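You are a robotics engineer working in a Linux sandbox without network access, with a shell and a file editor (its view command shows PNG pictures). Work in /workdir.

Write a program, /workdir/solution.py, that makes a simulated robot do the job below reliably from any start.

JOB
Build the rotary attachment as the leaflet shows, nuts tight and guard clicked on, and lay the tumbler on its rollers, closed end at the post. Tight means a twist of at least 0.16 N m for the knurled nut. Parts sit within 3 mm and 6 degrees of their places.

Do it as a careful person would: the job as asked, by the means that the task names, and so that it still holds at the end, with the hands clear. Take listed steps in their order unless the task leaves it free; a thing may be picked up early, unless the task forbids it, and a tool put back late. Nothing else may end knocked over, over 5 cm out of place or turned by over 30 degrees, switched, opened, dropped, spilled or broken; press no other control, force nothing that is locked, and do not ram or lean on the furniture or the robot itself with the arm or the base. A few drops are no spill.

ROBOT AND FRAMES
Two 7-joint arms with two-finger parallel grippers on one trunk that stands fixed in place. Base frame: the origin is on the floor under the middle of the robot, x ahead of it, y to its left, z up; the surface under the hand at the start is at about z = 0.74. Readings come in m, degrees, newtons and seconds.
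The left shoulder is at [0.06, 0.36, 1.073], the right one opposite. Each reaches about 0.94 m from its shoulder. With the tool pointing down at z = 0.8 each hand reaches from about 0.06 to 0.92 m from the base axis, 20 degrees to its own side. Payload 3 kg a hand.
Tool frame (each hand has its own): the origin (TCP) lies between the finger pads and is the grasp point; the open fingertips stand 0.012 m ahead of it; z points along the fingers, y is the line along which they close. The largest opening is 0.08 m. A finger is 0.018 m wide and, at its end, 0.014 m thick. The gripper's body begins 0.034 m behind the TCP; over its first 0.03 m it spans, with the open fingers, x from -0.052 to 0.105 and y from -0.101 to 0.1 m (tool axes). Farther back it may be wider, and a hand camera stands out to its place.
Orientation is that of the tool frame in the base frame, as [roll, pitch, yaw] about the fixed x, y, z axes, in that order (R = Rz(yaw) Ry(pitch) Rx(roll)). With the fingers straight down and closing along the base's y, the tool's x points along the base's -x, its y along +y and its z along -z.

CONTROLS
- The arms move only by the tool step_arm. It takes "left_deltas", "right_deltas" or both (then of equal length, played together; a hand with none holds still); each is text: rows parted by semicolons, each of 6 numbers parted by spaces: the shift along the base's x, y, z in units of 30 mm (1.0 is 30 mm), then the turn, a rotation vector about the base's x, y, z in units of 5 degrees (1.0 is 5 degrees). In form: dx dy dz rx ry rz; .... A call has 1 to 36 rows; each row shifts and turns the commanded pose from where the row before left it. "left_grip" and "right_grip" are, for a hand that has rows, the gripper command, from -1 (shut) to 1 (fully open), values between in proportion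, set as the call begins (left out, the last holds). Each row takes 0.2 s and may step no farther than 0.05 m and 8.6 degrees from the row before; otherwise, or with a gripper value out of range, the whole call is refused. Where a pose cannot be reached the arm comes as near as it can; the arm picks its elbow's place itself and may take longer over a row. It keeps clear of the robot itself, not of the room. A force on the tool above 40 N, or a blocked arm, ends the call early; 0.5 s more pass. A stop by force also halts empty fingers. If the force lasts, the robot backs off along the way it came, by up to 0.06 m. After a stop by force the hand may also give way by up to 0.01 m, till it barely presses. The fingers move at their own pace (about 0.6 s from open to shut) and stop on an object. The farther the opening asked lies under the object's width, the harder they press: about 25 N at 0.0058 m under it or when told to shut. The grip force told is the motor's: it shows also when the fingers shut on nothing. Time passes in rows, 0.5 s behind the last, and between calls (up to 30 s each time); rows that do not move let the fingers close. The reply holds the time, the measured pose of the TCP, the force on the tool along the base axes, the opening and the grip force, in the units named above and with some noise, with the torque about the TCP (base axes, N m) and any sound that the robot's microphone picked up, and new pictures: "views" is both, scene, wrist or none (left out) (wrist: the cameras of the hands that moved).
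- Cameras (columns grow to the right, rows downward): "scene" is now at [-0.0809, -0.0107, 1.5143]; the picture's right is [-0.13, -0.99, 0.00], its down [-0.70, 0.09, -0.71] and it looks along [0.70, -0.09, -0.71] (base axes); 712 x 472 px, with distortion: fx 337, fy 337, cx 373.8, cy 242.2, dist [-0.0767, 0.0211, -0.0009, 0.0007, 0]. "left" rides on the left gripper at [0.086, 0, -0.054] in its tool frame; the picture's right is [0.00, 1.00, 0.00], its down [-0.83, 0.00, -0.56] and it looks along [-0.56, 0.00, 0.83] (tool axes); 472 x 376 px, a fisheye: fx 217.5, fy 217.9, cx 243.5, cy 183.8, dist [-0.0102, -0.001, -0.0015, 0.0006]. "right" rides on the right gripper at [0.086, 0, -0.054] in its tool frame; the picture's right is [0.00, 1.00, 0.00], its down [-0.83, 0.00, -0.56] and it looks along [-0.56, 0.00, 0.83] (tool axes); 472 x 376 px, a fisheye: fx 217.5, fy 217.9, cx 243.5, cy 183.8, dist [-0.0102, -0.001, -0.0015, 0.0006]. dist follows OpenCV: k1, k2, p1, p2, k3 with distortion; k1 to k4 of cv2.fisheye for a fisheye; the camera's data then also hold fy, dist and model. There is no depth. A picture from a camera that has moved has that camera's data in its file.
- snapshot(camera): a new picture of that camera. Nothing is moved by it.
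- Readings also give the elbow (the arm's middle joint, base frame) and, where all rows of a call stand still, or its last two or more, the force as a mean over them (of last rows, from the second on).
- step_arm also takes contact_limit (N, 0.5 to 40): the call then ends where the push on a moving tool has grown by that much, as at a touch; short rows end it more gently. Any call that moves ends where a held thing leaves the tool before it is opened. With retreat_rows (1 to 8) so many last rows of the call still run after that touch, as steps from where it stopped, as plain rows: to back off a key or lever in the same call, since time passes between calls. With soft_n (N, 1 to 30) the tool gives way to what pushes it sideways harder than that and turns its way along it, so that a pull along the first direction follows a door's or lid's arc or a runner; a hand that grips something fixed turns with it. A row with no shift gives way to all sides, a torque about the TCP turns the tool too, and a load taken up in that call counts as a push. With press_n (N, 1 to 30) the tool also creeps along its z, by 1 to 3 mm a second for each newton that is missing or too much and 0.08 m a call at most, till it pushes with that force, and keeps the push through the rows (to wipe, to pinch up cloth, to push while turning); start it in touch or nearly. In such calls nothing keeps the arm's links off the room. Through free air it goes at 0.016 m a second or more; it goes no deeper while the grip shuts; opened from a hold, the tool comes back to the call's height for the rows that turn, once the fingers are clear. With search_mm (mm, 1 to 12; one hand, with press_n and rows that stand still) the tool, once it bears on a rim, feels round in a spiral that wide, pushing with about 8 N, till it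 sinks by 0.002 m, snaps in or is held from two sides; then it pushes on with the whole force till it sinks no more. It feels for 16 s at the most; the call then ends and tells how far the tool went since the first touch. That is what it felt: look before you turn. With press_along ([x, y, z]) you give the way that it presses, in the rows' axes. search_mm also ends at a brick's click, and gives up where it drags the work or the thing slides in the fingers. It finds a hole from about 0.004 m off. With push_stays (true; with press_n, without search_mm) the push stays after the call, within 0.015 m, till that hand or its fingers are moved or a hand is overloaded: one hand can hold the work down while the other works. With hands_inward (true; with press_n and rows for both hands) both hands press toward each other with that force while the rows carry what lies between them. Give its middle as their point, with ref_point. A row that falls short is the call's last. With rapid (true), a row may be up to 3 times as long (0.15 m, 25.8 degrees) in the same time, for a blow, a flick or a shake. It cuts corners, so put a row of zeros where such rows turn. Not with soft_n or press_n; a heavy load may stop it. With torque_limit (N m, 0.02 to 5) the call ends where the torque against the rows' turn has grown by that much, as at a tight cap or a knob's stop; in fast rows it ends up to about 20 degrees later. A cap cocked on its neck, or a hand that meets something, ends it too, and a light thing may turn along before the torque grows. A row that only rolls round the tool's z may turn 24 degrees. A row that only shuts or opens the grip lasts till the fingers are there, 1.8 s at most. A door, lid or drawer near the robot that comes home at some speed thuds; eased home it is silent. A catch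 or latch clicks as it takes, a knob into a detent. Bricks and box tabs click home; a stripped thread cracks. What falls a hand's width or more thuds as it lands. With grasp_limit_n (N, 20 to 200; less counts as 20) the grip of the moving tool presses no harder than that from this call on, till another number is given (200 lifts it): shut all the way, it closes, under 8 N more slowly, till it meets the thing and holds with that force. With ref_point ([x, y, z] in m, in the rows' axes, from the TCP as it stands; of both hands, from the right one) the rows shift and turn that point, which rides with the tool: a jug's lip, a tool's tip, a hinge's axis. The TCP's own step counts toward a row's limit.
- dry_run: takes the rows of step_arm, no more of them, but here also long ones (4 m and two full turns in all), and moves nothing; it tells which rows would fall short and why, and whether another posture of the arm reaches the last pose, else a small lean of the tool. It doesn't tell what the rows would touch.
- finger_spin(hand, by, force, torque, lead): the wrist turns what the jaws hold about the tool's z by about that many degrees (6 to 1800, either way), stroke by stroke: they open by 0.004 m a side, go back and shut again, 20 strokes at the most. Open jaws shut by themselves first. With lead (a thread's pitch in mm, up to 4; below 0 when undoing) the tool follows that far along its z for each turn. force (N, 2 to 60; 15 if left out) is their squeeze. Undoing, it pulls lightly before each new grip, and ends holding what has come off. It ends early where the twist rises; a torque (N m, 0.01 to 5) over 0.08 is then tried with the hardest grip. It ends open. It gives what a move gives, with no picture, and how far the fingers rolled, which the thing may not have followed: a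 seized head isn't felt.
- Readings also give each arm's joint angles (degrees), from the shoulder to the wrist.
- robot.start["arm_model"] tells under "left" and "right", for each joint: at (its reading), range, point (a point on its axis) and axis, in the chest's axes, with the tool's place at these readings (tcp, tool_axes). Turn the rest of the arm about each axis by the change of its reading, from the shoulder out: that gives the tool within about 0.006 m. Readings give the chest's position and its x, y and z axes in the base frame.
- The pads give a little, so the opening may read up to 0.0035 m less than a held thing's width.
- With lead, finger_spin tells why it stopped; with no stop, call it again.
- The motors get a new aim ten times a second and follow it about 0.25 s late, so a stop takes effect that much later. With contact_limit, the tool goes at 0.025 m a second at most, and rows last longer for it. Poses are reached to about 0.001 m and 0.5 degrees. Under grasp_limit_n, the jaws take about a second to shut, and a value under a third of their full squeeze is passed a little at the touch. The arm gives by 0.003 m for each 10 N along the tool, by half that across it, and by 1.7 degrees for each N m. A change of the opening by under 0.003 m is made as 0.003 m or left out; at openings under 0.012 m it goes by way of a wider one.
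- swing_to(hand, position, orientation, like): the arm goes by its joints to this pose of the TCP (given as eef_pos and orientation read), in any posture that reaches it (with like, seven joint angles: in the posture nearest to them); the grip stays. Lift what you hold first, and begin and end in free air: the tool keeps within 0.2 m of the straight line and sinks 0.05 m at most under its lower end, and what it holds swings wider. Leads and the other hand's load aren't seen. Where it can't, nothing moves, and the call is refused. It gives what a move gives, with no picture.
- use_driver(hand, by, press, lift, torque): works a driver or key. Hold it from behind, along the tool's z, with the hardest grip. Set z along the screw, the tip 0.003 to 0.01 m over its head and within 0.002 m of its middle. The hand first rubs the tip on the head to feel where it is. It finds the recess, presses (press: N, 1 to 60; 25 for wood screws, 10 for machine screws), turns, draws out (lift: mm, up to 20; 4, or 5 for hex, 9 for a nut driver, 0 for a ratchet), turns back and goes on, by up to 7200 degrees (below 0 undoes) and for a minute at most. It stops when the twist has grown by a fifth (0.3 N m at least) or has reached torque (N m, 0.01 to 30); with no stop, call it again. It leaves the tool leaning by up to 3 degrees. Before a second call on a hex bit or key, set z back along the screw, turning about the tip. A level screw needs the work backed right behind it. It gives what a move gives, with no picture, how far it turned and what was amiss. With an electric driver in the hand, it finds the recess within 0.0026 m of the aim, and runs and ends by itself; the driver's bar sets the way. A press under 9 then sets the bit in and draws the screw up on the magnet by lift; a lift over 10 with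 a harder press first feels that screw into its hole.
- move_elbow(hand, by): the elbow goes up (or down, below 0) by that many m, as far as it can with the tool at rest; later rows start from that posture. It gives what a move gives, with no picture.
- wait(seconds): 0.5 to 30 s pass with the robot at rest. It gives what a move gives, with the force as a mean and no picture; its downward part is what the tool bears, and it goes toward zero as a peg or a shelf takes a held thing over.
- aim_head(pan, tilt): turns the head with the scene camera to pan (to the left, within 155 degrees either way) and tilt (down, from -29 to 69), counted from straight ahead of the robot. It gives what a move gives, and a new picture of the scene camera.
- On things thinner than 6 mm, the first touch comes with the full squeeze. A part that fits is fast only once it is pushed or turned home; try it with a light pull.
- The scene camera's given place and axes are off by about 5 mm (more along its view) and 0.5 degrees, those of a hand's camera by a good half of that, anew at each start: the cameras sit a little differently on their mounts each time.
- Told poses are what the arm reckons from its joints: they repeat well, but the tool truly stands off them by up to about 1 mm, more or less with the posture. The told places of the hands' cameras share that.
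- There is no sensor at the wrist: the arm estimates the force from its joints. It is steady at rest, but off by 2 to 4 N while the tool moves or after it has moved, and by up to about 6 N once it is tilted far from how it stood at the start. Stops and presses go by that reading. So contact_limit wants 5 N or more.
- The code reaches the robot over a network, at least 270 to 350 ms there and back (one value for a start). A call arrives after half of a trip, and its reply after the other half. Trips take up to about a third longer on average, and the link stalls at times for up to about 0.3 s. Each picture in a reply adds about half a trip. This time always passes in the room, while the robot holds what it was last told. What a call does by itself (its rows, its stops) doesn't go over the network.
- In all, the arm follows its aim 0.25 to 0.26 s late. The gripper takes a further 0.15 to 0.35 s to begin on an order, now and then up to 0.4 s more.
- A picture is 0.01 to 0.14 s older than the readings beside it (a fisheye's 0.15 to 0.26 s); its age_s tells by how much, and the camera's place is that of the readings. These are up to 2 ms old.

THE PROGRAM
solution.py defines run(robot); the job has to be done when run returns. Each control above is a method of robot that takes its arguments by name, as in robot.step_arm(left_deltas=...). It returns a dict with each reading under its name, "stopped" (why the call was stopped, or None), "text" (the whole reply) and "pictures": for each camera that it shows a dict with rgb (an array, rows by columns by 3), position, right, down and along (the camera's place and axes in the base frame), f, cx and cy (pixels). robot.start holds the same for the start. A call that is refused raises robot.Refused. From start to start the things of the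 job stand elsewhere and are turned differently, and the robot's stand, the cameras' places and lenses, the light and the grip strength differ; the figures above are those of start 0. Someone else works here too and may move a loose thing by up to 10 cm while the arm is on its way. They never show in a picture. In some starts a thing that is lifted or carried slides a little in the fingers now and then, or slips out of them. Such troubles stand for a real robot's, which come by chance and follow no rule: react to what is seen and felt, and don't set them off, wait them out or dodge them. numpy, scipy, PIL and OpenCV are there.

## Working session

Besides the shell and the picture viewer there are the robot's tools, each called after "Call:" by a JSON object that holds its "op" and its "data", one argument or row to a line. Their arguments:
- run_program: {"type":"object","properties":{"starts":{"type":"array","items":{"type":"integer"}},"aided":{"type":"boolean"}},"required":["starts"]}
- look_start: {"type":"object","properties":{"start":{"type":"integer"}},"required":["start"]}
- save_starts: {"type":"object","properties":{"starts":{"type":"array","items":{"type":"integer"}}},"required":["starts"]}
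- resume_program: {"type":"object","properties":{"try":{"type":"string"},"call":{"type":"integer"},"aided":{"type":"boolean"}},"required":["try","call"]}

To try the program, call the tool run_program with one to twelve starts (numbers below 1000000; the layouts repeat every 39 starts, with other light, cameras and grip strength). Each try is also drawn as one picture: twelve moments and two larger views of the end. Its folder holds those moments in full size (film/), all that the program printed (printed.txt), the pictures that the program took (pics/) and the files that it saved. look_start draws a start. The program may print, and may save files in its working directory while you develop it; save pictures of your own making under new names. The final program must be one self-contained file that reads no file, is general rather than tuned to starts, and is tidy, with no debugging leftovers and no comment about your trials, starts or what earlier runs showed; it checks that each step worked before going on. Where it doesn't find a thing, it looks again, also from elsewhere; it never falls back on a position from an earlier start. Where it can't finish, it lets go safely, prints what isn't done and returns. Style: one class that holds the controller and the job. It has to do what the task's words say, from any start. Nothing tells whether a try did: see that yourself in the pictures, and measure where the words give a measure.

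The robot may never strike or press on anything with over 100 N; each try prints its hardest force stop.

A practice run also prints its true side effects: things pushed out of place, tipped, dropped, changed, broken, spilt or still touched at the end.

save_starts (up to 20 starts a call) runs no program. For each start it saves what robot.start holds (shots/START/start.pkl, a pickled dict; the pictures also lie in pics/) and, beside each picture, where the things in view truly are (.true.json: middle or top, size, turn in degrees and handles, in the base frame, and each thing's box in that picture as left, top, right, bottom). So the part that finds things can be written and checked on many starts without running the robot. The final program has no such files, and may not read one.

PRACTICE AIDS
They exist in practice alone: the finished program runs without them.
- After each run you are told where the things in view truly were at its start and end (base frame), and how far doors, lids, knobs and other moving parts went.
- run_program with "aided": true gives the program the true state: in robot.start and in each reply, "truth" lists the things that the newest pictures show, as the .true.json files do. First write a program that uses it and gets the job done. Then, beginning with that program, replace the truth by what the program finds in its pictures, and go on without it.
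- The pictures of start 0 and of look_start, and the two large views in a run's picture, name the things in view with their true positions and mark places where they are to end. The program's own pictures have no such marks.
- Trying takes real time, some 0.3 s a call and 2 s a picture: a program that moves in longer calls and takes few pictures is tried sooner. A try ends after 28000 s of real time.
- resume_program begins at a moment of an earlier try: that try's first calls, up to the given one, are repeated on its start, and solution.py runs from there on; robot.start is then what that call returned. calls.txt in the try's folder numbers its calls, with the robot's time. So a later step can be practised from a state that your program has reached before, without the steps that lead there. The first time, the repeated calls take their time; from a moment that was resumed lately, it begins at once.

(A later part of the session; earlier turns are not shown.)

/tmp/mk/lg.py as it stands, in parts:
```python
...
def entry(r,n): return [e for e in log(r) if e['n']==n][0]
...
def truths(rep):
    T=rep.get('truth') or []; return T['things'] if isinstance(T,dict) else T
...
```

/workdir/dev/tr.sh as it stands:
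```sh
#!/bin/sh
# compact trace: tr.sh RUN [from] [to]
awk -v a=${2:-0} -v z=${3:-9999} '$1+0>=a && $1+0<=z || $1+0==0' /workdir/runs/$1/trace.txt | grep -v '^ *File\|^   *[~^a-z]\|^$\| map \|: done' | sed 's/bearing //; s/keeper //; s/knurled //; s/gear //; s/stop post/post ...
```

```bash
cd /workdir && cat dev/s1.py && ls runs | tr '\n' ' ' && python3 dev/s1.py $(ls runs | grep -E '^02[0-2]') 2>&1 | cut -c1-220 | tail -50; tail -45 /tmp/mock_a.txt | cut -c1-200
```

```text
from lg import *
import sol,io
for r in sys.argv[1:]:
    L=log(r); ns=[int(l.split()[0]) for l in open(folder(r)+'/trace.txt') if 'slipped out' in l]
    for n in ns:
        while not sol._U(io.BytesIO(entry(r,n-1)['state'])).load()['held'] is None and entry(r,n-1)['reply'][('left' if 'left_deltas' in entry(r,n-1)['kw'] else 'right')+'_width']<.006: n-=1
        e=entry(r,n); S=sol._U(io.BytesIO(e['state'])).load(); t=S['held']; k=e['kw']; h='left' if 'left_deltas' in k else 'right'; p=e['reply']
        g=max(x['n'] for x in L if x['n']<n and x['stack'].endswith('take>grip')); pg=entry(r,g)['reply']
        rows=np.array([[float(v) for v in w.split()] for w in k[h+'_deltas'].split(';')]); m=re.search(r'row (\d+)',p['stopped'] or ''); i=int(m.group(1)) if m else -1
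        G=inverse(t.in_hand)
        print(r[4:],n,t.kind.name.split()[-1],'grip@%d F%.0f w%.1f'%(g,pg[h+'_gripper_force'],pg[h+'_width']*1e3),'tcp in thing',np.round(G[:3,3]*1e3),'along',G[:3,2].round(1),'| row %d/%d'%(i,len(rows)),'dt %.1f'%(p['clock']-pg['clock']),'from',np.round(np.array(pg[h+'_eef_pos'])*1e3),'at',np.round(np.array(p[h+'_eef_pos'])*1e3),p.get('heard'),(p['stopped'] or '')[30:60])
003_start3 004_start0 005_start0 006_start0 007_start0 008_start0 009_start1 009_start2 009_start3 009_start37 009_start6 009_start7 010_start0 011_start0 012_start0 013_start0 013_start2 014_start2 015_start2 016_start0 016_start2 016_start4 016_start5 017_start2 018_start1 018_start15 018_start16 018_start37 018_start7 018_start8 019_start42 019_start45 019_start46 019_start47 019_start53 019_start54 019_start61 019_start66 019_start67 019_start73 019_start76 019_start77 020_start100 020_start105 020_start106 020_start112 020_start115 020_start116 020_start81 020_start84 020_start85 020_start86 020_start92 020_start93 021_start116 022_start120 022_start123 022_start124 022_start125 022_start131 022_start132 022_start133 022_start142 022_start144 022_start149 022_start154 022_start155 start116 14 block grip@13 F45 w16.0 tcp in thing [-0. -0. 28.] along [ 0.  0. -1.] | row 5/23 dt 1.7 from [686. 257. 768.] at [688. 256. 856.] None the held thing left the tool; 
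start116 51 block grip@50 F45 w16.0 tcp in thing [ 0.  3. 34.] along [-0.  -0.3 -1. ] | row 12/22 dt 3.2 from [555. 393. 774.] at [663. 169. 863.] None  the held thing left the tool;
start116 111 block grip@110 F45 w16.0 tcp in thing [-0. -0. 28.] along [ 0.  -0.1 -1. ] | row 14/23 dt 3.5 from [691.  45. 782.] at [708.  -9. 858.] None  the held thing left the tool;
start116 130 block grip@127 F45 w16.0 tcp in thing [ 0.  0. 31.] along [ 0.   0.1 -1. ] | row 4/11 dt 8.8 from [706.   4. 784.] at [722. -49. 820.] None  the held thing left the tool;
start84 45 block grip@44 F32 w33.9 tcp in thing [-3. -0. 29.] along [ 0.3  0.  -1. ] | row 5/14 dt 2.2 from [689. 449. 769.] at [692. 406. 807.] None the held thing left the tool; 
start120 50 tumbler grip@49 F32 w55.7 tcp in thing [-0. -0. 88.] along [ 0.3  0.  -1. ] | row 6/12 dt 2.6 from [ 844. -185.  828.] at [ 859. -223.  870.] None  the held thing left the tool;
start120 184 bar grip@183 F33 w15.1 tcp in thing [ 0. -5. 16.] along [-0.   0.5 -0.9] | row 4/36 dt 1.7 from [652. 159. 769.] at [651. 159. 850.] None the held thing left the tool; 
start120 207 bar grip@206 F32 w14.8 tcp in thing [ -0. -14.  17.] along [ 0.  0. -1.] | row 9/26 dt 2.9 from [633.  71. 761.] at [656. 104. 793.] None the held thing left the tool; 
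start123 371 guard grip@370 F23 w18.0 tcp in thing [-0. 33. 62.] along [ 0. -0. -1.] | row 5/28 dt 1.7 from [655. -34. 802.] at [657. -30. 877.] None the held thing left the tool; 
start123 627 guard grip@626 F23 w13.3 tcp in thing [ 11. -49.  32.] along [-1.   0.  -0.3] | row 6/36 dt 2.0 from [750.  -9. 767.] at [749.  -9. 872.] None the held thing left the tool; 
start125 60 block grip@59 F38 w16.0 tcp in thing [ 0. 10. 38.] along [-0.  -0.5 -0.9] | row 5/16 dt 1.8 from [904. 377. 778.] at [900. 375. 867.] None the held thing left the tool; 
start132 89 motor grip@88 F34 w42.0 tcp in thing [-2.  0. 37.] along [ 0.4 -0.  -0.9] | row 4/36 dt 1.7 from [744. 301. 777.] at [744. 302. 862.] None the held thing left the tool; 
start133 337 guard grip@336 F32 w17.9 tcp in thing [-0. 33. 62.] along [-0. -0. -1.] | row 5/18 dt 1.7 from [ 610. -142.  802.] at [ 612. -139.  918.] None the held thing left the tool; 
start144 38 tumbler grip@37 F40 w55.0 tcp in thing [-1. -0. 88.] along [ 0.3  0.  -1. ] | row 5/24 dt 2.6 from [ 793. -221.  828.] at [ 789. -213.  915.] None  the held thing left the tool;
start144 60 tumbler grip@58 F40 w54.5 tcp in thing [-1.  0. 88.] along [ 0.3 -0.  -1. ] | row -1/8 dt 5.3 from [ 794. -221.  828.] at [770. -64. 856.] None 
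start144 185 bar grip@184 F40 w15.0 tcp in thing [-0. -0. 11.] along [-0. -0. -1.] | row 11/15 dt 3.2 from [646.  91. 764.] at [ 769. -103.  839.] None : the held thing left the tool
start154 108 post grip@107 F29 w13.4 tcp in thing [-0. -0. 87.] along [ 0.  0. -1.] | row 4/14 dt 2.0 from [696. -12. 832.] at [692. -26. 879.] None  the held thing left the tool;
start154 132 post grip@131 F29 w13.4 tcp in thing [-1. -0. 87.] along [ 0.1 -0.  -1. ] | row 10/14 dt 3.2 from [694. -12. 832.] at [ 646. -240.  879.] None : the held thing left the tool
L0 d3 s0 cpu67 calls368 t967 blL7/7(2) blL7/7(1) bl>L0/0(5) blR0/0(2) tu>R7/7(10) bl>L7/7(6) blR7/7(1) moL0/0(0) DROP(motor up[-1.0, -0.0, -0.0] [719, 66, 783]) *the motor slipped out of the fingers* 
L1 d3 s0 cpu34 calls360 t915 blL0/0(1) blL7/7(1) tu>L22/22(11) DROP(tumbler up[0.0, 0.0, 1.0] [840, 480, 796]) *the tumbler slipped out of the fingers* blL22/22(4) tu>L7/7(11) bl>L7/7(6) blL7/7(1) DRO
L2 d3 s0 cpu68 calls370 t987 blL15/15(2) blL7/7(1) bl>L0/0(6) DROP(block up[1.0, 0.0, 0.0] [714, 44, 748]) *the bearing block slipped out of the fingers* bl>L7/7(7) blR15/15(3) bl>L22/52(20) blR7/7(1)
L3 d3 s0 cpu46 calls352 t946 blL15/15(2) blL7/7(1) tu>R7/7(15) bl>L0/0(7) DROP(block up[0.0, 0.0, 1.0] [580, 148, 758]) *the bearing block slipped out of the fingers* blR15/15(4) blL30/30(4) DROP(bloc
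L4 d3 s0 cpu60 calls189 t520 blL7/7(2) blL7/7(1) tu>L15/15(9) blL15/15(3) blL7/7(1) moL22/22(1) DROP(motor up[0.0, 0.9, -0.4] [783, 127, 781]) *the motor slipped out of the fingers* mo>L21/48(16) moL7
L5 d3 s0 cpu42 calls347 t915 blL7/7(1) DROP(block up[-0.0, -0.0, -1.0] [770, 224, 771]) *the bearing block slipped out of the fingers* bl>L37/20(45) bl>L37/20(11) blL0/0(1) blL7/7(1) tu>R7/7(7) DROP(t
L6 d3 s0 cpu81 calls402 t1018 blL0/0(1) blL7/7(1) DROP(block up[1.0, 0.0, 0.0] [786, 170, 761]) *the bearing block slipped out of the fingers* bl>L0/0(24) blL7/7(1) blL15/15(6) bl>L22/52(23) tu>L15/15
L7 d3 s0 cpu25 calls384 t954 blL7/7(2) blL7/7(1) tu>L15/15(12) blL30/30(6) blL45/45(8) moL0/0(0) roL23/23(5) DROP(roller up[1.0, 0.0, 0.0] [756, -7, 769]) *the roller slipped out of the fingers* roL7/
L8 d3 s0 cpu38 calls335 t836 blL15/15(3) blL7/7(1) DROP(block up[0.0, 0.0, 1.0] [737, 183, 771]) *the bearing block slipped out of the fingers* blL0/0(3) tu>L22/22(9) DROP(tumbler up[0.0, 0.0, 1.0] [8
L9 d3 s0 cpu75 calls203 t586 blL15/15(3) blL7/7(1) tu>R7/7(11) blL22/22(5) DROP(block up[-0.0, -0.0, -1.0] [774, 1, 771]) *the bearing block slipped out of the fingers* bl>L7/48(31) bl>R37/20(12) blR7
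L10 d3 s0 cpu21 calls331 t865 blL7/7(1) blL7/7(1) DROP(block up[0.0, 1.0, 0.0] [734, 257, 770]) *the bearing block slipped out of the fingers* bl>L7/50(19) blL0/0(2) blL7/7(4) tu>L0/0(8) DROP(tumbler 
L11 d3 s0 cpu71 calls344 t857 blL0/0(1) blL7/7(1) tu>L15/15(8) blL7/7(2) tu>L15/15(11) bl>L0/0(6) blL0/0(1) DROP(block up[-0.0, -0.0, -1.0] [731, 103, 771]) *the bearing block slipped out of the finge
L12 d3 s0 cpu40 calls389 t935 blL7/7(2) blL7/7(1) DROP(block up[-0.0, -0.0, -1.0] [779, 179, 771]) *the bearing block slipped out of the fingers* bl>L22/33(45) blL15/15(1) blL30/30(5) bl>L22/35(12) bl
L13 d3 s0 cpu43 calls387 t956 blL0/0(1) blL7/7(1) blL7/7(2) blL7/7(1) moL15/15(2) DROP(motor up[0.0, -0.9, -0.4] [721, 62, 781]) *the motor slipped out of the fingers* mo>R36/33(16) moL0/0(0) roR0/4(2
L14 d3 s0 cpu141 calls136 t396 blL0/0(1) blL7/7(1) DROP(block up[0.0, 0.0, 1.0] [796, 157, 771]) *the bearing block slipped out of the fingers* blL0/0(1) blL30/30(7) blL7/7(1) moL7/7(2) roL15/15(4) DR
L15 d3 s0 cpu54 calls369 t1027 blL15/15(3) DROP(block up[0.0, 1.0, 0.0] [802, 108, 770]) *the bearing block slipped out of the fingers* bl>L0/57(19) blL15/15(3) DROP(block up[0.0, 1.0, 0.0] [781, 9, 7
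L16 d3 s0 cpu190 calls420 t1092 blL22/22(4) blL7/7(1) bl>L0/0(18) bl>L0/0(18) po>R0/0(17) bl>R0/0(17) DROP(block up[-0.0, -0.0, -1.0] [670, 32, 763]) *the bearing block slipped out of the fingers* bl>
L17 d3 s0 cpu22 calls330 t850 blL15/15(3) blL7/7(1) DROP(block up[0.0, 1.0, 0.0] [727, -25, 770]) *the bearing block slipped out of the fingers* blR30/60(14) DROP(block up[0.0, 0.0, 1.0] [738, -22, 77
L18 d3 s0 cpu18 calls323 t800 blL0/0(1) DROP(block up[0.0, 0.0, 1.0] [742, -29, 771]) *the bearing block slipped out of the fingers* blR7/7(3) blR7/7(1) bl>L0/0(5) blR7/7(1) DROP(block up[0.0, 0.0, 1.
L19 d3 s0 cpu21 calls311 t801 blL7/7(1) blL22/22(2) tu>L15/15(7) DROP(tumbler up[0.0, 0.0, 1.0] [763, 307, 796]) *the tumbler slipped out of the fingers* blL7/7(2) tu>L0/0(12) DROP(tumbler up[0.0, 0.0
L20 d3 s0 cpu19 calls327 t816 blL7/7(1) blL7/7(1) tu>L7/7(7) blL0/0(1) blL7/7(1) moL22/22(5) roL0/0(1) DROP(roller up[1.0, 0.0, 0.0] [704, 194, 815]) *the roller slipped out of the fingers* roL0/0(0) 
L21 d3 s0 cpu69 calls354 t938 blL7/7(1) blL7/7(1) tu>L22/22(9) blL15/15(2) DROP(block up[0.0, 1.0, 0.0] [748, 125, 770]) *the bearing block slipped out of the fingers* bl>L22/35(13) blL15/15(3) blL7/7
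L22 d3 s0 cpu57 calls187 t499 blL15/15(2) blL7/7(1) tu>R7/7(8) blR0/0(1) DROP(block up[1.0, 0.0, 0.0] [758, -83, 761]) *the bearing block slipped out of the fingers* bl>R7/7(25) bl>R37/37(15) blR7/7(1
L23 d3 s0 cpu20 calls341 t886 blL0/0(1) blL7/7(1) bl>L0/0(5) blR0/0(1) DROP(block up[0.0, 0.0, 1.0] [784, -92, 771]) *the bearing block slipped out of the fingers* blR0/0(3) bl>L0/0(7) blR7/7(3) moL0/
L24 d3 s0 cpu46 calls325 t822 blL7/7(1) blL7/7(1) blL30/30(6) DROP(block up[-0.0, -0.0, -1.0] [717, 40, 771]) *the bearing block slipped out of the fingers* bl>L30/20(38) DROP(block up[0.0, 0.0, 1.0] 
L25 d3 s0 cpu54 calls363 t888 blL7/7(2) blL15/15(4) tu>L30/30(12) blL22/22(5) DROP(block up[0.0, 0.0, 1.0] [811, 47, 771]) *the bearing block slipped out of the fingers* blL22/22(7) blL37/37(4) moL0/0
L26 d3 s0 cpu76 calls199 t596 blL0/0(1) blL7/7(1) blR7/7(2) DROP(block up[0.0, 1.0, 0.0] [779, -79, 757]) *the bearing block slipped out of the fingers* blL15/15(3) bl~R21/39(29) blL0/0(2) DROP(block 
L27 d3 s0 cpu55 calls391 t1005 blL22/22(4) blL7/7(3) DROP(block up[-0.0, -0.0, -1.0] [789, 65, 771]) *the bearing block slipped out of the fingers* bl>L7/48(41) blL15/15(1) tu>R15/15(9) blR15/15(3) bl
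L28 d3 s0 cpu33 calls195 t569 blL7/7(2) blL7/7(1) bl>L0/0(7) blR15/15(4) tu>L22/22(9) blL22/22(2) moL0/0(1) roR15/33(12) roR7/9(4) DROP(roller up[1.0, 0.0, 0.0] [674, -135, 755]) *the roller slipped o
L29 d3 s0 cpu130 calls254 t670 blL0/0(1) blL7/7(1) tu>R0/0(8) DROP(tumbler up[0.0, 0.0, 1.0] [600, -19, 801]) *the tumbler slipped out of the fingers* bl>L0/0(5) blR0/0(2) blR7/7(2) moL0/0(1) roR0/4(1
L30 d3 s0 cpu40 calls377 t895 blL7/7(1) blL7/7(1) blL30/30(6) blL15/15(2) DROP(block up[-0.0, -0.0, -1.0] [721, 28, 771]) *the bearing block slipped out of the fingers* bl>L30/26(37) bl>L37/20(12) blL
L31 d3 s0 cpu16 calls307 t792 blL7/7(2) blL7/7(1) blR0/0(1) blL22/22(2) moL0/0(0) DROP(motor up[-1.0, -0.0, -0.0] [771, 127, 783]) *the motor slipped out of the fingers* moL45/45(12) roR0/4(1) roR0/4(
L32 d3 s0 cpu27 calls344 t908 blL7/7(3) blL0/0(1) bl>L0/0(15) tu>R15/15(9) DROP(tumbler up[0.0, 0.0, 1.0] [668, 256, 796]) *the tumbler slipped out of the fingers* blR7/7(2) bl>L30/30(11) DROP(block u
L33 d3 s0 cpu20 calls311 t783 blL7/7(1) DROP(block up[0.0, 1.0, 0.0] [755, 216, 770]) *the bearing block slipped out of the fingers* blL60/30(17) blL7/7(1) tu>L0/0(6) blL0/0(1) blL7/7(1) DROP(block up
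L34 d3 s0 cpu52 calls398 t954 blL15/15(3) blL7/7(1) tu>L37/37(16) DROP(tumbler up[0.0, 0.0, 1.0] [899, 354, 796]) *the tumbler slipped out of the fingers* blL30/30(6) blL22/22(1) DROP(block up[-0.0, -
L35 d3 s0 cpu66 calls204 t572 blL7/7(2) blL7/7(1) bl>L0/0(15) DROP(block up[-0.0, -0.0, -1.0] [778, 2, 771]) *the bearing block slipped out of the fingers* bl>R37/20(42) bl>L0/0(16) tu>R15/15(10) blR7
L36 d3 s0 cpu40 calls338 t886 blL7/7(2) DROP(block up[0.0, 0.0, 1.0] [742, 46, 771]) *the bearing block slipped out of the fingers* blL15/15(6) blL7/7(1) tu>R7/7(8) DROP(tumbler up[0.0, 0.0, 1.0] [835
L37 d3 s0 cpu165 calls525 t1297 blL22/22(4) blL30/30(5) bl>L0/0(19) tu>R0/0(19) DROP(tumbler up[0.0, 0.0, 1.0] [657, -128, 796]) *the tumbler slipped out of the fingers* bl>L0/0(11) DROP(block up[-0.0
L38 d3 s0 cpu83 calls280 t774 blL0/0(1) blL7/7(1) blL15/15(3) blL7/7(1) mo>L37/37(10) moL0/0(0) roR15/15(2) roR0/4(2) baL0/0(2) DROP(bar up[0.0, 0.0, 1.0] [739, 266, 745]) *the keeper bar slipped out 
```

```bash
cd /workdir
cp -r parts dev/parts_022; grep -v 'attachment is built' /tmp/mock_a.txt | python3 -c "
import sys,re
for l in sys.stdin:
    d=re.findall(r'DROP\([^)]*\)',l); n=re.findall(r'\*([^*]*)\*',l)
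    print(l[:4],d[-2:],list(dict.fromkeys(x[:45] for x in n if 'slipped' not in x))[:3])
" | cut -c1-330; cat dev/mock.py | head -80
```

```text
L0 d ['DROP(motor up[-0.0, -0.0, -1.0] [724, 178, 763])', 'DROP(motor up[-1.0, -0.0, -0.0] [727, 182, 770])'] []
L1 d ['DROP(block up[0.0, 0.0, 1.0] [788, 91, 771])', 'DROP(bar up[1.0, 0.0, 0.0] [773, 367, 748])'] []
L2 d ['DROP(motor up[0.0, 0.9, -0.4] [802, 163, 781])', 'DROP(bar up[1.0, 0.0, 0.0] [842, -110, 748])'] []
L3 d ['DROP(block up[1.0, 0.0, 0.0] [769, -70, 761])', 'DROP(motor up[0.0, 0.0, 1.0] [813, 28, 776])'] []
L4 d ['DROP(roller up[1.0, 0.0, 0.0] [730, 30, 769])', 'DROP(bar up[0.0, 0.0, 1.0] [878, 231, 745])'] ['no hand has room for the keeper bar', 'Not done: keeper bar not in place, knurled nu']
L5 d ['DROP(tumbler up[0.0, 0.0, 1.0] [533, -115, 796])', 'DROP(block up[0.0, 1.0, 0.0] [760, 129, 770])'] []
L6 d ['DROP(motor up[-1.0, -0.0, -0.0] [672, 296, 770])', 'DROP(tumbler up[0.0, 0.0, 1.0] [585, 416, 796])'] []
L7 d ['DROP(roller up[1.0, 0.0, 0.0] [755, 19, 769])', 'DROP(roller up[1.0, 0.0, 0.0] [739, 155, 815])'] []
L8 d ['DROP(tumbler up[0.0, 0.0, 1.0] [815, 350, 796])', 'DROP(block up[0.0, 0.0, 1.0] [801, 57, 771])'] []
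L9 d ['DROP(block up[0.0, 0.0, 1.0] [734, 42, 771])', 'DROP(bar up[1.0, 0.0, 0.0] [818, -49, 748])'] ['no hand has room for the keeper bar', 'Not done: keeper bar not in place, knurled nu']
L10  ['DROP(tumbler up[0.0, 0.0, 1.0] [644, 476, 796])', 'DROP(block up[0.0, 1.0, 0.0] [714, 126, 770])'] []
L11  ['DROP(block up[0.0, 1.0, 0.0] [616, 143, 762])', 'DROP(block up[0.0, 0.0, 1.0] [746, 145, 771])'] []
L12  ['DROP(block up[0.0, 0.0, 1.0] [760, 79, 771])', 'DROP(motor up[-1.0, -0.0, -0.0] [813, 139, 783])'] []
L13  ['DROP(bar up[1.0, 0.0, 0.0] [701, -104, 748])', 'DROP(bar up[1.0, 0.0, 0.0] [596, -115, 748])'] []
L14  ['DROP(roller up[1.0, 0.0, 0.0] [854, 127, 769])', 'DROP(roller up[1.0, 0.0, 0.0] [874, 105, 755])'] ['no hand has room for the roller', 'Not done: roller not in place, keeper bar not']
L15  ['DROP(block up[0.0, 1.0, 0.0] [781, 9, 770])', 'DROP(block up[0.0, 0.0, 1.0] [702, 16, 758])'] []
L16  ['DROP(motor up[-0.0, -0.0, -1.0] [795, 180, 776])', 'DROP(motor up[0.0, 0.0, 1.0] [743, 312, 763])'] []
L17  ['DROP(block up[0.0, 0.0, 1.0] [738, -22, 771])', 'DROP(block up[0.0, 0.0, 1.0] [676, 16, 758])'] []
L18  ['DROP(block up[0.0, 0.0, 1.0] [761, -77, 771])', 'DROP(bar up[0.0, 0.0, 1.0] [691, -222, 745])'] []
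L19  ['DROP(tumbler up[0.0, 0.0, 1.0] [630, 317, 796])', 'DROP(block up[0.0, 0.0, 1.0] [726, 144, 771])'] []
L20  ['DROP(bar up[0.0, 0.0, 1.0] [597, 161, 750])', 'DROP(bar up[0.0, 0.0, 1.0] [726, -18, 745])'] []
L21  ['DROP(block up[-0.0, -0.0, -1.0] [717, 115, 771])', 'DROP(block up[1.0, 0.0, 0.0] [734, 51, 761])'] []
L22  ['DROP(motor up[-1.0, -0.0, -0.0] [744, 106, 783])', 'DROP(bar up[1.0, 0.0, 0.0] [792, -49, 761])'] ['no hand has room for the keeper bar', 'Not done: keeper bar not in place, knurled nu']
L23  ['DROP(roller up[1.0, 0.0, 0.0] [782, 0, 769])', 'DROP(roller up[1.0, 0.0, 0.0] [733, 4, 769])'] []
L24  ['DROP(block up[0.0, 0.0, 1.0] [707, 247, 758])', 'DROP(nut up[0.0, 0.0, 1.0] [673, -86, 748])'] []
L25  ['DROP(roller up[1.0, 0.0, 0.0] [737, 44, 769])', 'DROP(post up[1.0, 0.0, 0.0] [664, 107, 752])'] []
L26  ['DROP(block up[-0.0, -0.0, -1.0] [722, -24, 771])', 'DROP(bar up[1.0, 0.0, 0.0] [708, 39, 761])'] ['no hand has room for the keeper bar', 'Not done: keeper bar not in place, knurled nu']
L27  ['DROP(block up[0.0, 0.0, 1.0] [777, -99, 771])', 'DROP(roller up[1.0, 0.0, 0.0] [870, -111, 769])'] []
L28  ['DROP(roller up[1.0, 0.0, 0.0] [709, 19, 769])', 'DROP(bar up[1.0, 0.0, 0.0] [717, 43, 748])'] ['no hand has room for the keeper bar', 'Not done: keeper bar not in place, knurled nu']
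L29  ['DROP(roller up[1.0, 0.0, 0.0] [647, -63, 769])', 'DROP(nut up[-0.0, -0.0, -1.0] [747, 14, 761])'] ['no hand has room for the knurled nut', 'Not done: knurled nut not in place, gear guar']
L30  ['DROP(roller up[1.0, 0.0, 0.0] [674, 154, 769])', 'DROP(roller up[1.0, 0.0, 0.0] [670, 145, 815])'] []
L31  ['DROP(roller up[1.0, 0.0, 0.0] [678, -4, 769])', 'DROP(guard up[0.0, 0.0, 1.0] [671, -15, 767])'] []
L32  ['DROP(block up[0.0, 1.0, 0.0] [705, 137, 757])', 'DROP(tumbler up[0.0, 0.0, 1.0] [677, 321, 796])'] []
L33  ['DROP(block up[0.0, 0.0, 1.0] [705, 79, 771])', 'DROP(roller up[1.0, 0.0, 0.0] [684, 197, 815])'] []
L34  ['DROP(block up[-0.0, -0.0, -1.0] [805, 86, 771])', 'DROP(block up[0.0, 0.0, 1.0] [716, 97, 763])'] []
L35  ['DROP(roller up[1.0, 0.0, 0.0] [829, 25, 815])', 'DROP(bar up[1.0, 0.0, 0.0] [863, -34, 748])'] ['no hand has room for the keeper bar', 'Not done: keeper bar not in place, knurled nu']
L36  ['DROP(tumbler up[0.0, 0.0, 1.0] [835, -296, 796])', 'DROP(motor up[0.0, 0.9, -0.4] [765, 69, 781])'] []
L37  ['DROP(block up[-0.0, -0.0, -1.0] [670, 12, 763])', 'DROP(block up[1.0, 0.0, 0.0] [769, 187, 748])'] []
L38  ['DROP(nut up[1.0, 0.0, 0.0] [817, 90, 751])', 'DROP(nut up[1.0, 0.0, 0.0] [661, 94, 751])'] ['no hand has room for the knurled nut', 'Not done: knurled nut not in place, gear guar']
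# kinematic mock with vision stubs:  mock.py DROPS layout...   (DROPS = number of drops injected per run)
from u4 import *
import sol,traceback
sol.carve=lambda *a: np.full(MAP_SIZE,TABLE,np.float32)
class Refused(Exception): pass
class Bot:
    Refused=Refused
    def __init__(s,i,drops,seed):
        b=scene(i); s.T=b.things; s.base=b.base; s.desk=b.desk; s.rng=np.random.default_rng(seed); s.n=0; s.clock=0; s.out=[]
        s.tool={'left':frame((.6,.2556,1.0),DOWN),'right':frame((.58,-.25,1.04),DOWN)}; s.w={h:.08 for h in HANDS}; s.held={h:None for h in HANDS}; s.start=s.reply()
        s.drops=sorted(s.rng.choice(14,drops,replace=False)) if drops else []; s.grabs=0; s.when=None; s.hit=set()
    def reply(s,**k):
        r=dict(clock=s.clock,text='',stopped=None,pictures={},heard=None)
        for h in HANDS: r.update({h+'_eef_pos':s.tool[h][:3,3].copy(),h+'_orientation':Rotation.from_matrix(s.tool[h][:3,:3]).as_euler('xyz',degrees=True),h+'_width':s.w[h],h+'_joint angles':[0]*7,h+'_gripper_force':20. if s.held[h] else 0.})
        return {**r,**k}
    def say(s,t): s.out.append(t)
    def land(s,t,pose):
        O=[u for u in s.T if u is not t]; H=relief_of(O); P=carry(pose,t.kind.skin)
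        t.pose=shifted(pose,(np.min([under(H,P+2*MM*d) for d in (X,-X,Y,-Y)],0)-P[:,2]).max()*Z)
    def drop(s,t,near):
        H=relief_of([u for u in s.T if u is not t])
        for k in range(500):
            up=t.kind.rests[s.rng.integers(len(t.kind.rests))]
            if t.kind is NUT and up is NUT.rests[1]: continue
            p=resting(t.kind,up,s.rng.uniform(0,360),np.r_[near[:2]+s.rng.normal(0,.02+k*.0003,2),0]); P=carry(p,t.kind.skin); h=under(H,P)
            low=P[:,2]<.001
            if under(s.desk,P).all() and (h-P[:,2]).max()<h[low].min()+.001 and h.max()<TABLE+.06: t.pose=shifted(p,h[low].max()*Z); break
        s.say('DROP(%s up%s %s)'%(t.kind.name.split()[-1],np.round(up,1).tolist(),np.round(middle(t)*1000).astype(int).tolist()))
    def step_arm(s,**o):
        s.n+=1; h='left' if 'left_deltas' in o else 'right'; rows=np.array([[float(v) for v in r.split()] for r in o[h+'_deltas'].split(';')]); k=3 if o.get('rapid') else 1; extra={}
        assert set(o)<={h+'_deltas',h+'_grip','views','rapid','contact_limit','torque_limit'},o
        if len(rows)>36 or np.linalg.norm(rows[:,:3],axis=1).max()*.03>.05*k: raise Refused('shift')
        for r in rows:
            a=np.linalg.norm(r[3:])*5
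            if a>8.6*k and not (a<24 and abs(unit(r[3:])@s.tool[h][:3,2])>.999): raise Refused('turn %.1f'%a)
        if h+'_grip' in o:
            w=(o[h+'_grip']+1)*.04; t=s.held[h]
            if t and w>s.w[h]+.001:
                s.held[h]=None
                if t.seat is None:
                    seat=[q for q in t.kind.seats if np.all(np.less(mismatch(t.kind,t.pose,s.base.pose@shifted(q,t.kind.entry*(t.kind is NUT))),(.003,5)))]
                    if seat: t.seat=seat[0]; t.turned=0
                    else: s.land(t,levelled(t.kind,t.pose) if not(t.kind is MOTOR and abs(t.pose[2,1])>.8) else t.pose)
                s.w[h]=w
            elif t is None:
                for u in sorted(s.T,key=lambda u:np.linalg.norm(middle(u)-s.tool[h][:3,3])) if w<s.w[h] else ():
                    if u.kind.seats and np.linalg.norm(middle(u)-s.tool[h][:3,3])<.15:
                        P=carry(inverse(s.tool[h])@u.pose,skin(u.kind.shape,1.5*MM)); P=P[(abs(P[:,0])<.009)&(P[:,2]>-.006)&(P[:,2]<.012)&(abs(P[:,1])<s.w[h]/2)]
                        if len(P) and s.held[h] and abs(P[:,1]).max()>w/2+.001: s.say('PINCH(%s)'%u.kind.name)
                        elif len(P) and np.ptp(P[:,1])>w:
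                            w=np.ptp(P[:,1]); s.held[h]=u; u.rel=shifted(inverse(s.tool[h])@u.pose,-(P[:,1].max()+P[:,1].min())/2*Y)
                            if u.seat is None:
                                s.grabs+=1
                                if s.grabs-1 in s.drops: s.when=s.n+1
                s.w[h]=w
        t=s.held[h]
        for r in rows:
            T=s.tool[h]; s.tool[h]=T=frame(T[:3,3]+r[:3]*.03,cv2.Rodrigues(np.radians(r[3:]*5))[0]@T[:3,:3]); s.clock+=.2
            _,st,roll=posture(h,T)
            if (st>.716 or abs(roll+45)>162) and ('reach',s.n) not in s.hit: s.hit.add(('reach',s.n)); s.say('REACH(%d %s %.3f %.0f)'%(s.n,s.where(),st,roll))
            if t and t.seat is None: t.pose=T@t.rel
            elif t:
                t.turned-=r[5]*5; t.pose=shifted(s.base.pose@t.seat,max(0,.006-t.turned/360*MM)*Z)
                if t.turned>2180 and 'torque_limit' in o: extra['stopped']='torque'; break
            P=carry(T,np.vstack(hand_points(round(s.w[h]/MM)))); Q=carry(t.pose,t.kind.skin) if t and t.seat is None and not s.where().endswith(('lower','put_away','insert')) else np.zeros((0,3))
            if P[:,2].min()<TABLE-.002 and ('table',s.n) not in s.hit: s.hit.add(('table',s.n)); s.say('HIT(%d table %s)'%(s.n,s.where()))
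            for u in s.T:
                if u is not t and (id(u),s.n) not in s.hit and not(u.kind is GUARD and 'click' in s.where()):
                    for tag,W in (('hand',P),('load',Q)):
                        W=W[np.linalg.norm(W-middle(u),axis=1)<u.kind.radius]
                        if len(W) and (g:=gap(u.kind.shape,carry(inverse(u.pose),W)).min())<-.001 and not(tag=='load' and u.kind in(BASE,TRAY,CRADLE) and g>-.004): s.hit.add((id(u),s.n)); s.say('HIT(%d %s %s %.0f %s)'%(s.n,tag,u.kind.name.split()[-1],g/MM,s.where()))
            if 'click' in s.where() and o.get('contact_limit') and P[:,2].min()<TABLE+.068: extra.update(heard='snap',stopped='touch'); break
        if t and s.when and s.n>=s.when:
            s.when=None; s.held[h]=None; s.w[h]=0; s.drop(t,T[:3,3] if s.rng.random()<.5 else middle(t)*.5+.5*s.base.pose[:3,3])
        s.clock+=.9
        return s.reply(**extra)
    def where(s): return '>'.join([f.name for f in traceback.extract_stack() if f.name in vars(RotaryBuilder) and f.name not in('play','move','grip','home_in')][-2:])
def near(kind,pose,to): return min(pose@(kind.turns if not kind.round else np.array([frame(turn=rot(Z,a)) for a in range(360)])),key=lambda p:np.abs(p-to).sum())
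class Mock(RotaryBuilder):
    def view(s,hand): return Record(tool=s.tool(hand))
```

```bash
cd /workdir && sh dev/tr.sh 022_start123 371 480 2>&1 | cut -c1-170 | head -50; cat dev/lg.py | head -50
```

```text
 371 972.8 STOP stopped in row 5 (left hand): the held thing left the tool; the commanded pose is now the measured one
 371 974.5 * the guard slipped out of the fingers
 381 1012.4 base(True moved [0.1 -0.9] 0.23) base q0.64 [798 153 778] err [-0.5 0.1 2.2] yaw -86.2/-86.0 t 0.0/0
 381 1012.4 see8(True moved 1.0 0) tumbler q0.68 [637 -209 796] err [-0.1 -0.9 0.1] yaw 0.2/-125.0 t 0.0/0
 381 1012.4 see8(True moved 0.7 0) post q0.71 [644 40 793] err [-0.8 -0.5 -0.3] yaw -0.2/2.0 t 0.0/0
 383 1024.6 see2(True moved 1.3 5) guard q0.80 [660 -13 754] err [-1.4 -0.8 0.7] yaw -84.7/96.0 t 86.3/87
 383 1024.6 take guard right hop cost 18.8 leans [19, 56] tight 0
 384 1032.6 see1(True moved 1.8 0) guard q0.88 [659 -11 754] err [-2.4 0.8 0.7] yaw -85.7/96.0 t 86.5/87
 395 1071.3 see2(False moved 0.0 0) guard q0.10 [614 92 772] err [-66. -36. 12.] yaw 0.0/73.0 t 0.0/102
 395 1071.3 * the guard is not where it was; looking for it
 401 1095.1 see2(True moved 2.1 1) guard q0.81 [679 129 762] err [-1.2 1.3 1.6] yaw -114.8/73.0 t 102.1/102
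 401 1095.1 take guard right hop cost 18.5 leans [27, 63] tight 0
 405 1109.7 see1(True moved 3.3 1) guard q0.89 [679 126 760] err [-0.6 -1.7 0.4] yaw -111.7/73.0 t 101.4/102
 415 1140.8 see2(False moved 0.0 0) guard q0.07 [686 -16 767] err [-23. -49. 8.] yaw 90.0/57.0 t 0.0/90
 415 1140.8 * the guard is not where it was; looking for it
 420 1161.3 see2(True moved 1.1 2) guard q0.77 [709 33 759] err [-0.4 -0.3 0.3] yaw -127.9/57.0 t 90.7/90
 420 1161.3 take guard right hop cost 18.4 leans [17, 63] tight 0
 421 1168.3 see1(True moved 1.0 1) guard q0.84 [709 32 758] err [-0.4 -0.9 -0.5] yaw -119.2/57.0 t 89.6/90
 436 1212.7 see2(False moved 0.0 0) guard q0.08 [614 92 772] err [-68. 77. 19.] yaw 0.0/109.0 t 0.0/97
 436 1212.7 * the guard is not where it was; looking for it
 441 1233.2 see2(True moved 1.9 1) guard q0.78 [680 16 754] err [-1.6 0.5 0.8] yaw -77.8/109.0 t 97.4/97
 441 1233.2 take guard right hop cost 17.8 leans [30, 56] tight 0
 444 1241.6 see1(True moved 2.7 1) guard q0.88 [682 14 753] err [0.5 -1.2 0.3] yaw -78.3/109.0 t 96.6/97
 453 1271.0 see2(False moved 0.0 0) guard q0.17 [686 -88 767] err [14. -1. 18.] yaw 120.0/116.0 t 0.0/90
 453 1271.0 * the guard is not where it was; looking for it
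 458 1291.2 see2(True moved 0.6 0) guard q0.79 [671 -87 750] err [-0.8 -0.1 0.5] yaw -173.3/116.0 t 90.0/90
 458 1291.2 take guard right hop cost 15.8 leans [22, 56] tight 0
 459 1296.6 see1(False moved 0.0 0) guard q0.15 [671 -87 750] err [-57.8 -36.1 0.5] yaw -173.4/116.0 t 90.0/90
 461 1309.4 see2(False moved 0.0 0) guard q0.13 [671 -87 750] err [-57.8 -36.1 0.5] yaw -173.4/116.0 t 90.0/90
 461 1309.4 * the guard is not where it was; looking for it
 466 1329.5 see2(True moved 1.2 0) guard q0.77 [729 -51 749] err [-0.4 0.3 0.5] yaw -156.4/116.0 t 90.0/90
 466 1329.5 take guard right hop cost 16.1 leans [15, 63] tight 0
 467 1334.4 see1(True moved 1.3 0) guard q0.85 [730 -51 750] err [0.9 0.3 0.5] yaw -150.1/116.0 t 90.0/90
 479 1370.8 see2(False moved 0.0 0) guard q0.13 [614 92 772] err [-32. -35. 18.] yaw 0.0/-41.0 t 0.0/90
 479 1370.8 * the guard is not where it was; looking for it
from off import *

def folder(r): return r if r.startswith('/') else '/workdir/runs/'+r
_L={}
def log(r):
    if r not in _L: _L[r]=read_log(folder(r))
    return _L[r]
def entry(r,n): return [e for e in log(r) if e['n']==n][0]
def state(r,n,reply=None):
    """builder with the state held when call n was asked for, and the reply of call n (or another)"""
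    b=RotaryBuilder(Fake); restore(b,log(r),n); b.reply=reply_of(entry(r,n if reply is None else reply))
    for c in b.cameras.values(): vars(c).setdefault('mount',MOUNT)
    return b
def truths(rep):
    T=rep.get('truth') or []; return T['things'] if isinstance(T,dict) else T
def show(r,a,z):
    for e in log(r):
        if a<=e['n']<=z:
            k=e['kw']; p=e['reply']; h='left' if 'left_deltas' in k or k.get('camera')=='left' else 'right'
            rows=k.get(h+'_deltas','').split(';'); o={x:(round(y,2) if isinstance(y,float) else y) for x,y in k.items() if 'deltas' not in x}
            d=np.sum([[float(v) for v in w.split()] for w in rows if w]or[[0]*6],0)*np.array([30,30,30,5,5,5])
            print(e['n'],'%.1f'%p['clock'],h[0],'>'.join(e['stack'].split('>')[-3:]),len(rows),np.round(d,1),o,'->',np.round(np.array(p[h+'_eef_pos'])*1000,1),'F',p[h+'_contact_force'],'w%.1f'%(p[h+'_width']*1000),(p.get('stopped') or '')[:70],p.get('sound') or '')
def pics(r,ns,scale=2,crop=None,cols=3,kinds=None):
    ims=[]
    for n in ns:
        b=state(r,n+1 if n+1<=log(r)[-1]['n'] else n,n)
        for h in b.reply['pictures']:
            if h not in HANDS: continue
            v=b.view(h); v.rgb=b.reply['pictures'][h]['rgb']; v.name='%d %s'%(n,h)
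            ts=sorted(b.things,key=lambda t:(t is not b.held, np.linalg.norm(middle(t)-v.tool[:3,3])))
            ims.append(draw(v,ts,scale,crop))
    tile(ims,cols=cols)
if __name__=='__main__':
    if sys.argv[2]=='p': pics(sys.argv[1],[int(v) for v in sys.argv[3].split(',')],*map(eval,sys.argv[4:]))
    else: show(sys.argv[1],int(sys.argv[2]),int(sys.argv[3]))
```

```bash
cd /workdir/dev && python3 lg.py 022_start123 445 453 | cut -c1-210; python3 - <<'E'
from lg import *
r='022_start123'
for n in range(446,454):
    e=entry(r,n); 
    print(n,list(e['reply']['pictures']),[(np.round(np.array(t['centre'])*1000),t['yaw'],t['tilt']) for t in truths(e['reply']) if 'guard' in t['name']], e['reply']['right_orientation'])
E
python3 lg.py 022_start144 37 60 | cut -c1-200 | sed -n '1,3p;20,26p'
```

```text
445 1243.1 r take>take>home_in 2 [  2.   -0.3 -20.2  -0.8  -0.1  -1.2] {} -> [637.7  -8.7 798.6] F [0.8, -1.1, 1.0] w24.4  
446 1245.7 r take>take>move 8 [  0.5   0.  -35.2   0.    0.1  -0.1] {'contact_limit': 9} -> [638.1  -9.1 762.6] F [-0.8, -1.2, 2.6] w24.4  
447 1247.2 r take>take>grip 1 [0. 0. 0. 0. 0. 0.] {'right_grip': -1.0} -> [638.2  -9.2 762.7] F [-0.7, -0.7, 1.3] w13.4  
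448 1252.9 r shift>put_away>travel 23 [  0.7 -95.4  29.4 -77.9 -34.7   7. ] {} -> [ 640.3 -103.8  794.5] F [-2.2, 0.8, 3.6] w13.4  
449 1255.1 r shift>put_away>move 6 [ -0.7  -0.2 -17.1  -0.5   0.1   0. ] {'contact_limit': 6} -> [ 639.  -105.5  778.6] F [-3.6, -2.8, -0.1] w13.4 stopped in row 6 (right hand): the force on the tool changed by
450 1256.5 r put_away>let_go>grip 1 [0. 0. 0. 0. 0. 0.] {'right_grip': -0.5} -> [ 639.1 -105.   778.5] F [-4.1, -2.3, 0.2] w19.4  
451 1258.4 r put_away>let_go>move 5 [ 0.  0. 55.  0.  0.  0.] {'views': 'wrist'} -> [ 639.  -104.7  833.7] F [-1.8, 0.2, -2.3] w19.4  
452 1266.3 r look_around>look_at>travel 34 [  36.6   26.9   28.6   85.5  -36.6 -140.1] {'right_grip': 1.0, 'views': 'wrist'} -> [674.9 -77.7 861.9] F [-1.9, 0.4, 1.0] w79.7  
453 1271.0 r look_around>look_at>travel 18 [  0.2 -20.7   0.1  -0.    0.   89.9] {'right_grip': 1.0, 'views': 'wrist'} -> [674.9 -97.9 862.1] F [-0.5, 0.9, -0.3] w79.7  
446 [] [(array([682.,  15., 753.]), 109.0, 97)] [-178.8, 28.9, -70.9]
447 [] [(array([681.,  15., 753.]), 109.0, 97)] [-179.4, 29.0, -71.2]
448 [] [(array([687., -87., 785.]), -60.0, 14)] [-177.9, -54.4, -61.9]
449 [] [(array([686., -89., 768.]), -60.0, 12)] [-179.5, -55.8, -60.4]
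450 [] [(array([684., -86., 768.]), -60.0, 5)] [179.9, -55.6, -60.0]
451 ['right'] [(array([672., -87., 749.]), 116.0, 90)] [179.3, -56.1, -59.5]
452 ['right'] [(array([672., -87., 749.]), 116.0, 90)] [179.9, 0.1, 135.4]
453 ['right'] [(array([672., -87., 749.]), 116.0, 90)] [179.9, -0.2, -135.0]
37 130.3 r take>take>grip 1 [0. 0. 0. 0. 0. 0.] {'right_grip': -1.0} -> [ 792.6 -221.2  827.8] F [0.3, 0.2, 0.1] w55.0  
38 132.9 r shift>put_away>travel 24 [-179.3  480.6   14.9    0.    -0.     0.1] {} -> [ 788.9 -212.8  915.2] F [0.6, 1.8, -0.6] w0.0 stopped in row 5 (right hand): the held thing left the tool; the co
39 135.8 r tour>look_at>travel 10 [ -79.1 -105.8    2.5   -6.3   14.7  -44.5] {'right_grip': 1.0, 'views': 'wrist'} -> [ 709.9 -317.9  917.7] F [0.4, 1.4, -0.8] w80.0  
56 199.0 r take>take>home_in 2 [ -0.1  -0.3 -19.9   0.1  -0.   -0. ] {} -> [ 794.  -220.8  863.1] F [-0.3, 1.9, 0.9] w66.0  
57 201.6 r take>take>move 8 [ -0.1  -0.1 -35.    0.1  -0.   -0. ] {'contact_limit': 9} -> [ 793.6 -221.1  828. ] F [1.3, 1.2, -0.7] w66.0  
58 203.7 r take>take>grip 1 [0. 0. 0. 0. 0. 0.] {'right_grip': -1.0} -> [ 793.5 -221.   827.9] F [1.2, 1.0, -1.1] w54.5  
59 205.9 r shift>put_away>travel 24 [-180.1  480.8   15.    -0.1    0.    -0. ] {} -> [ 790.8 -212.9  915.4] F [1.5, 0.4, -0.7] w43.2 stopped in row 5 (right hand): the held thing left the tool; the c
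60 209.0 r recover>put_away>travel 8 [-21.1 148.3 -59.6  -0.3  -0.   15. ] {} -> [769.5 -64.4 856.1] F [0.4, 1.3, -0.1] w0.0  
```

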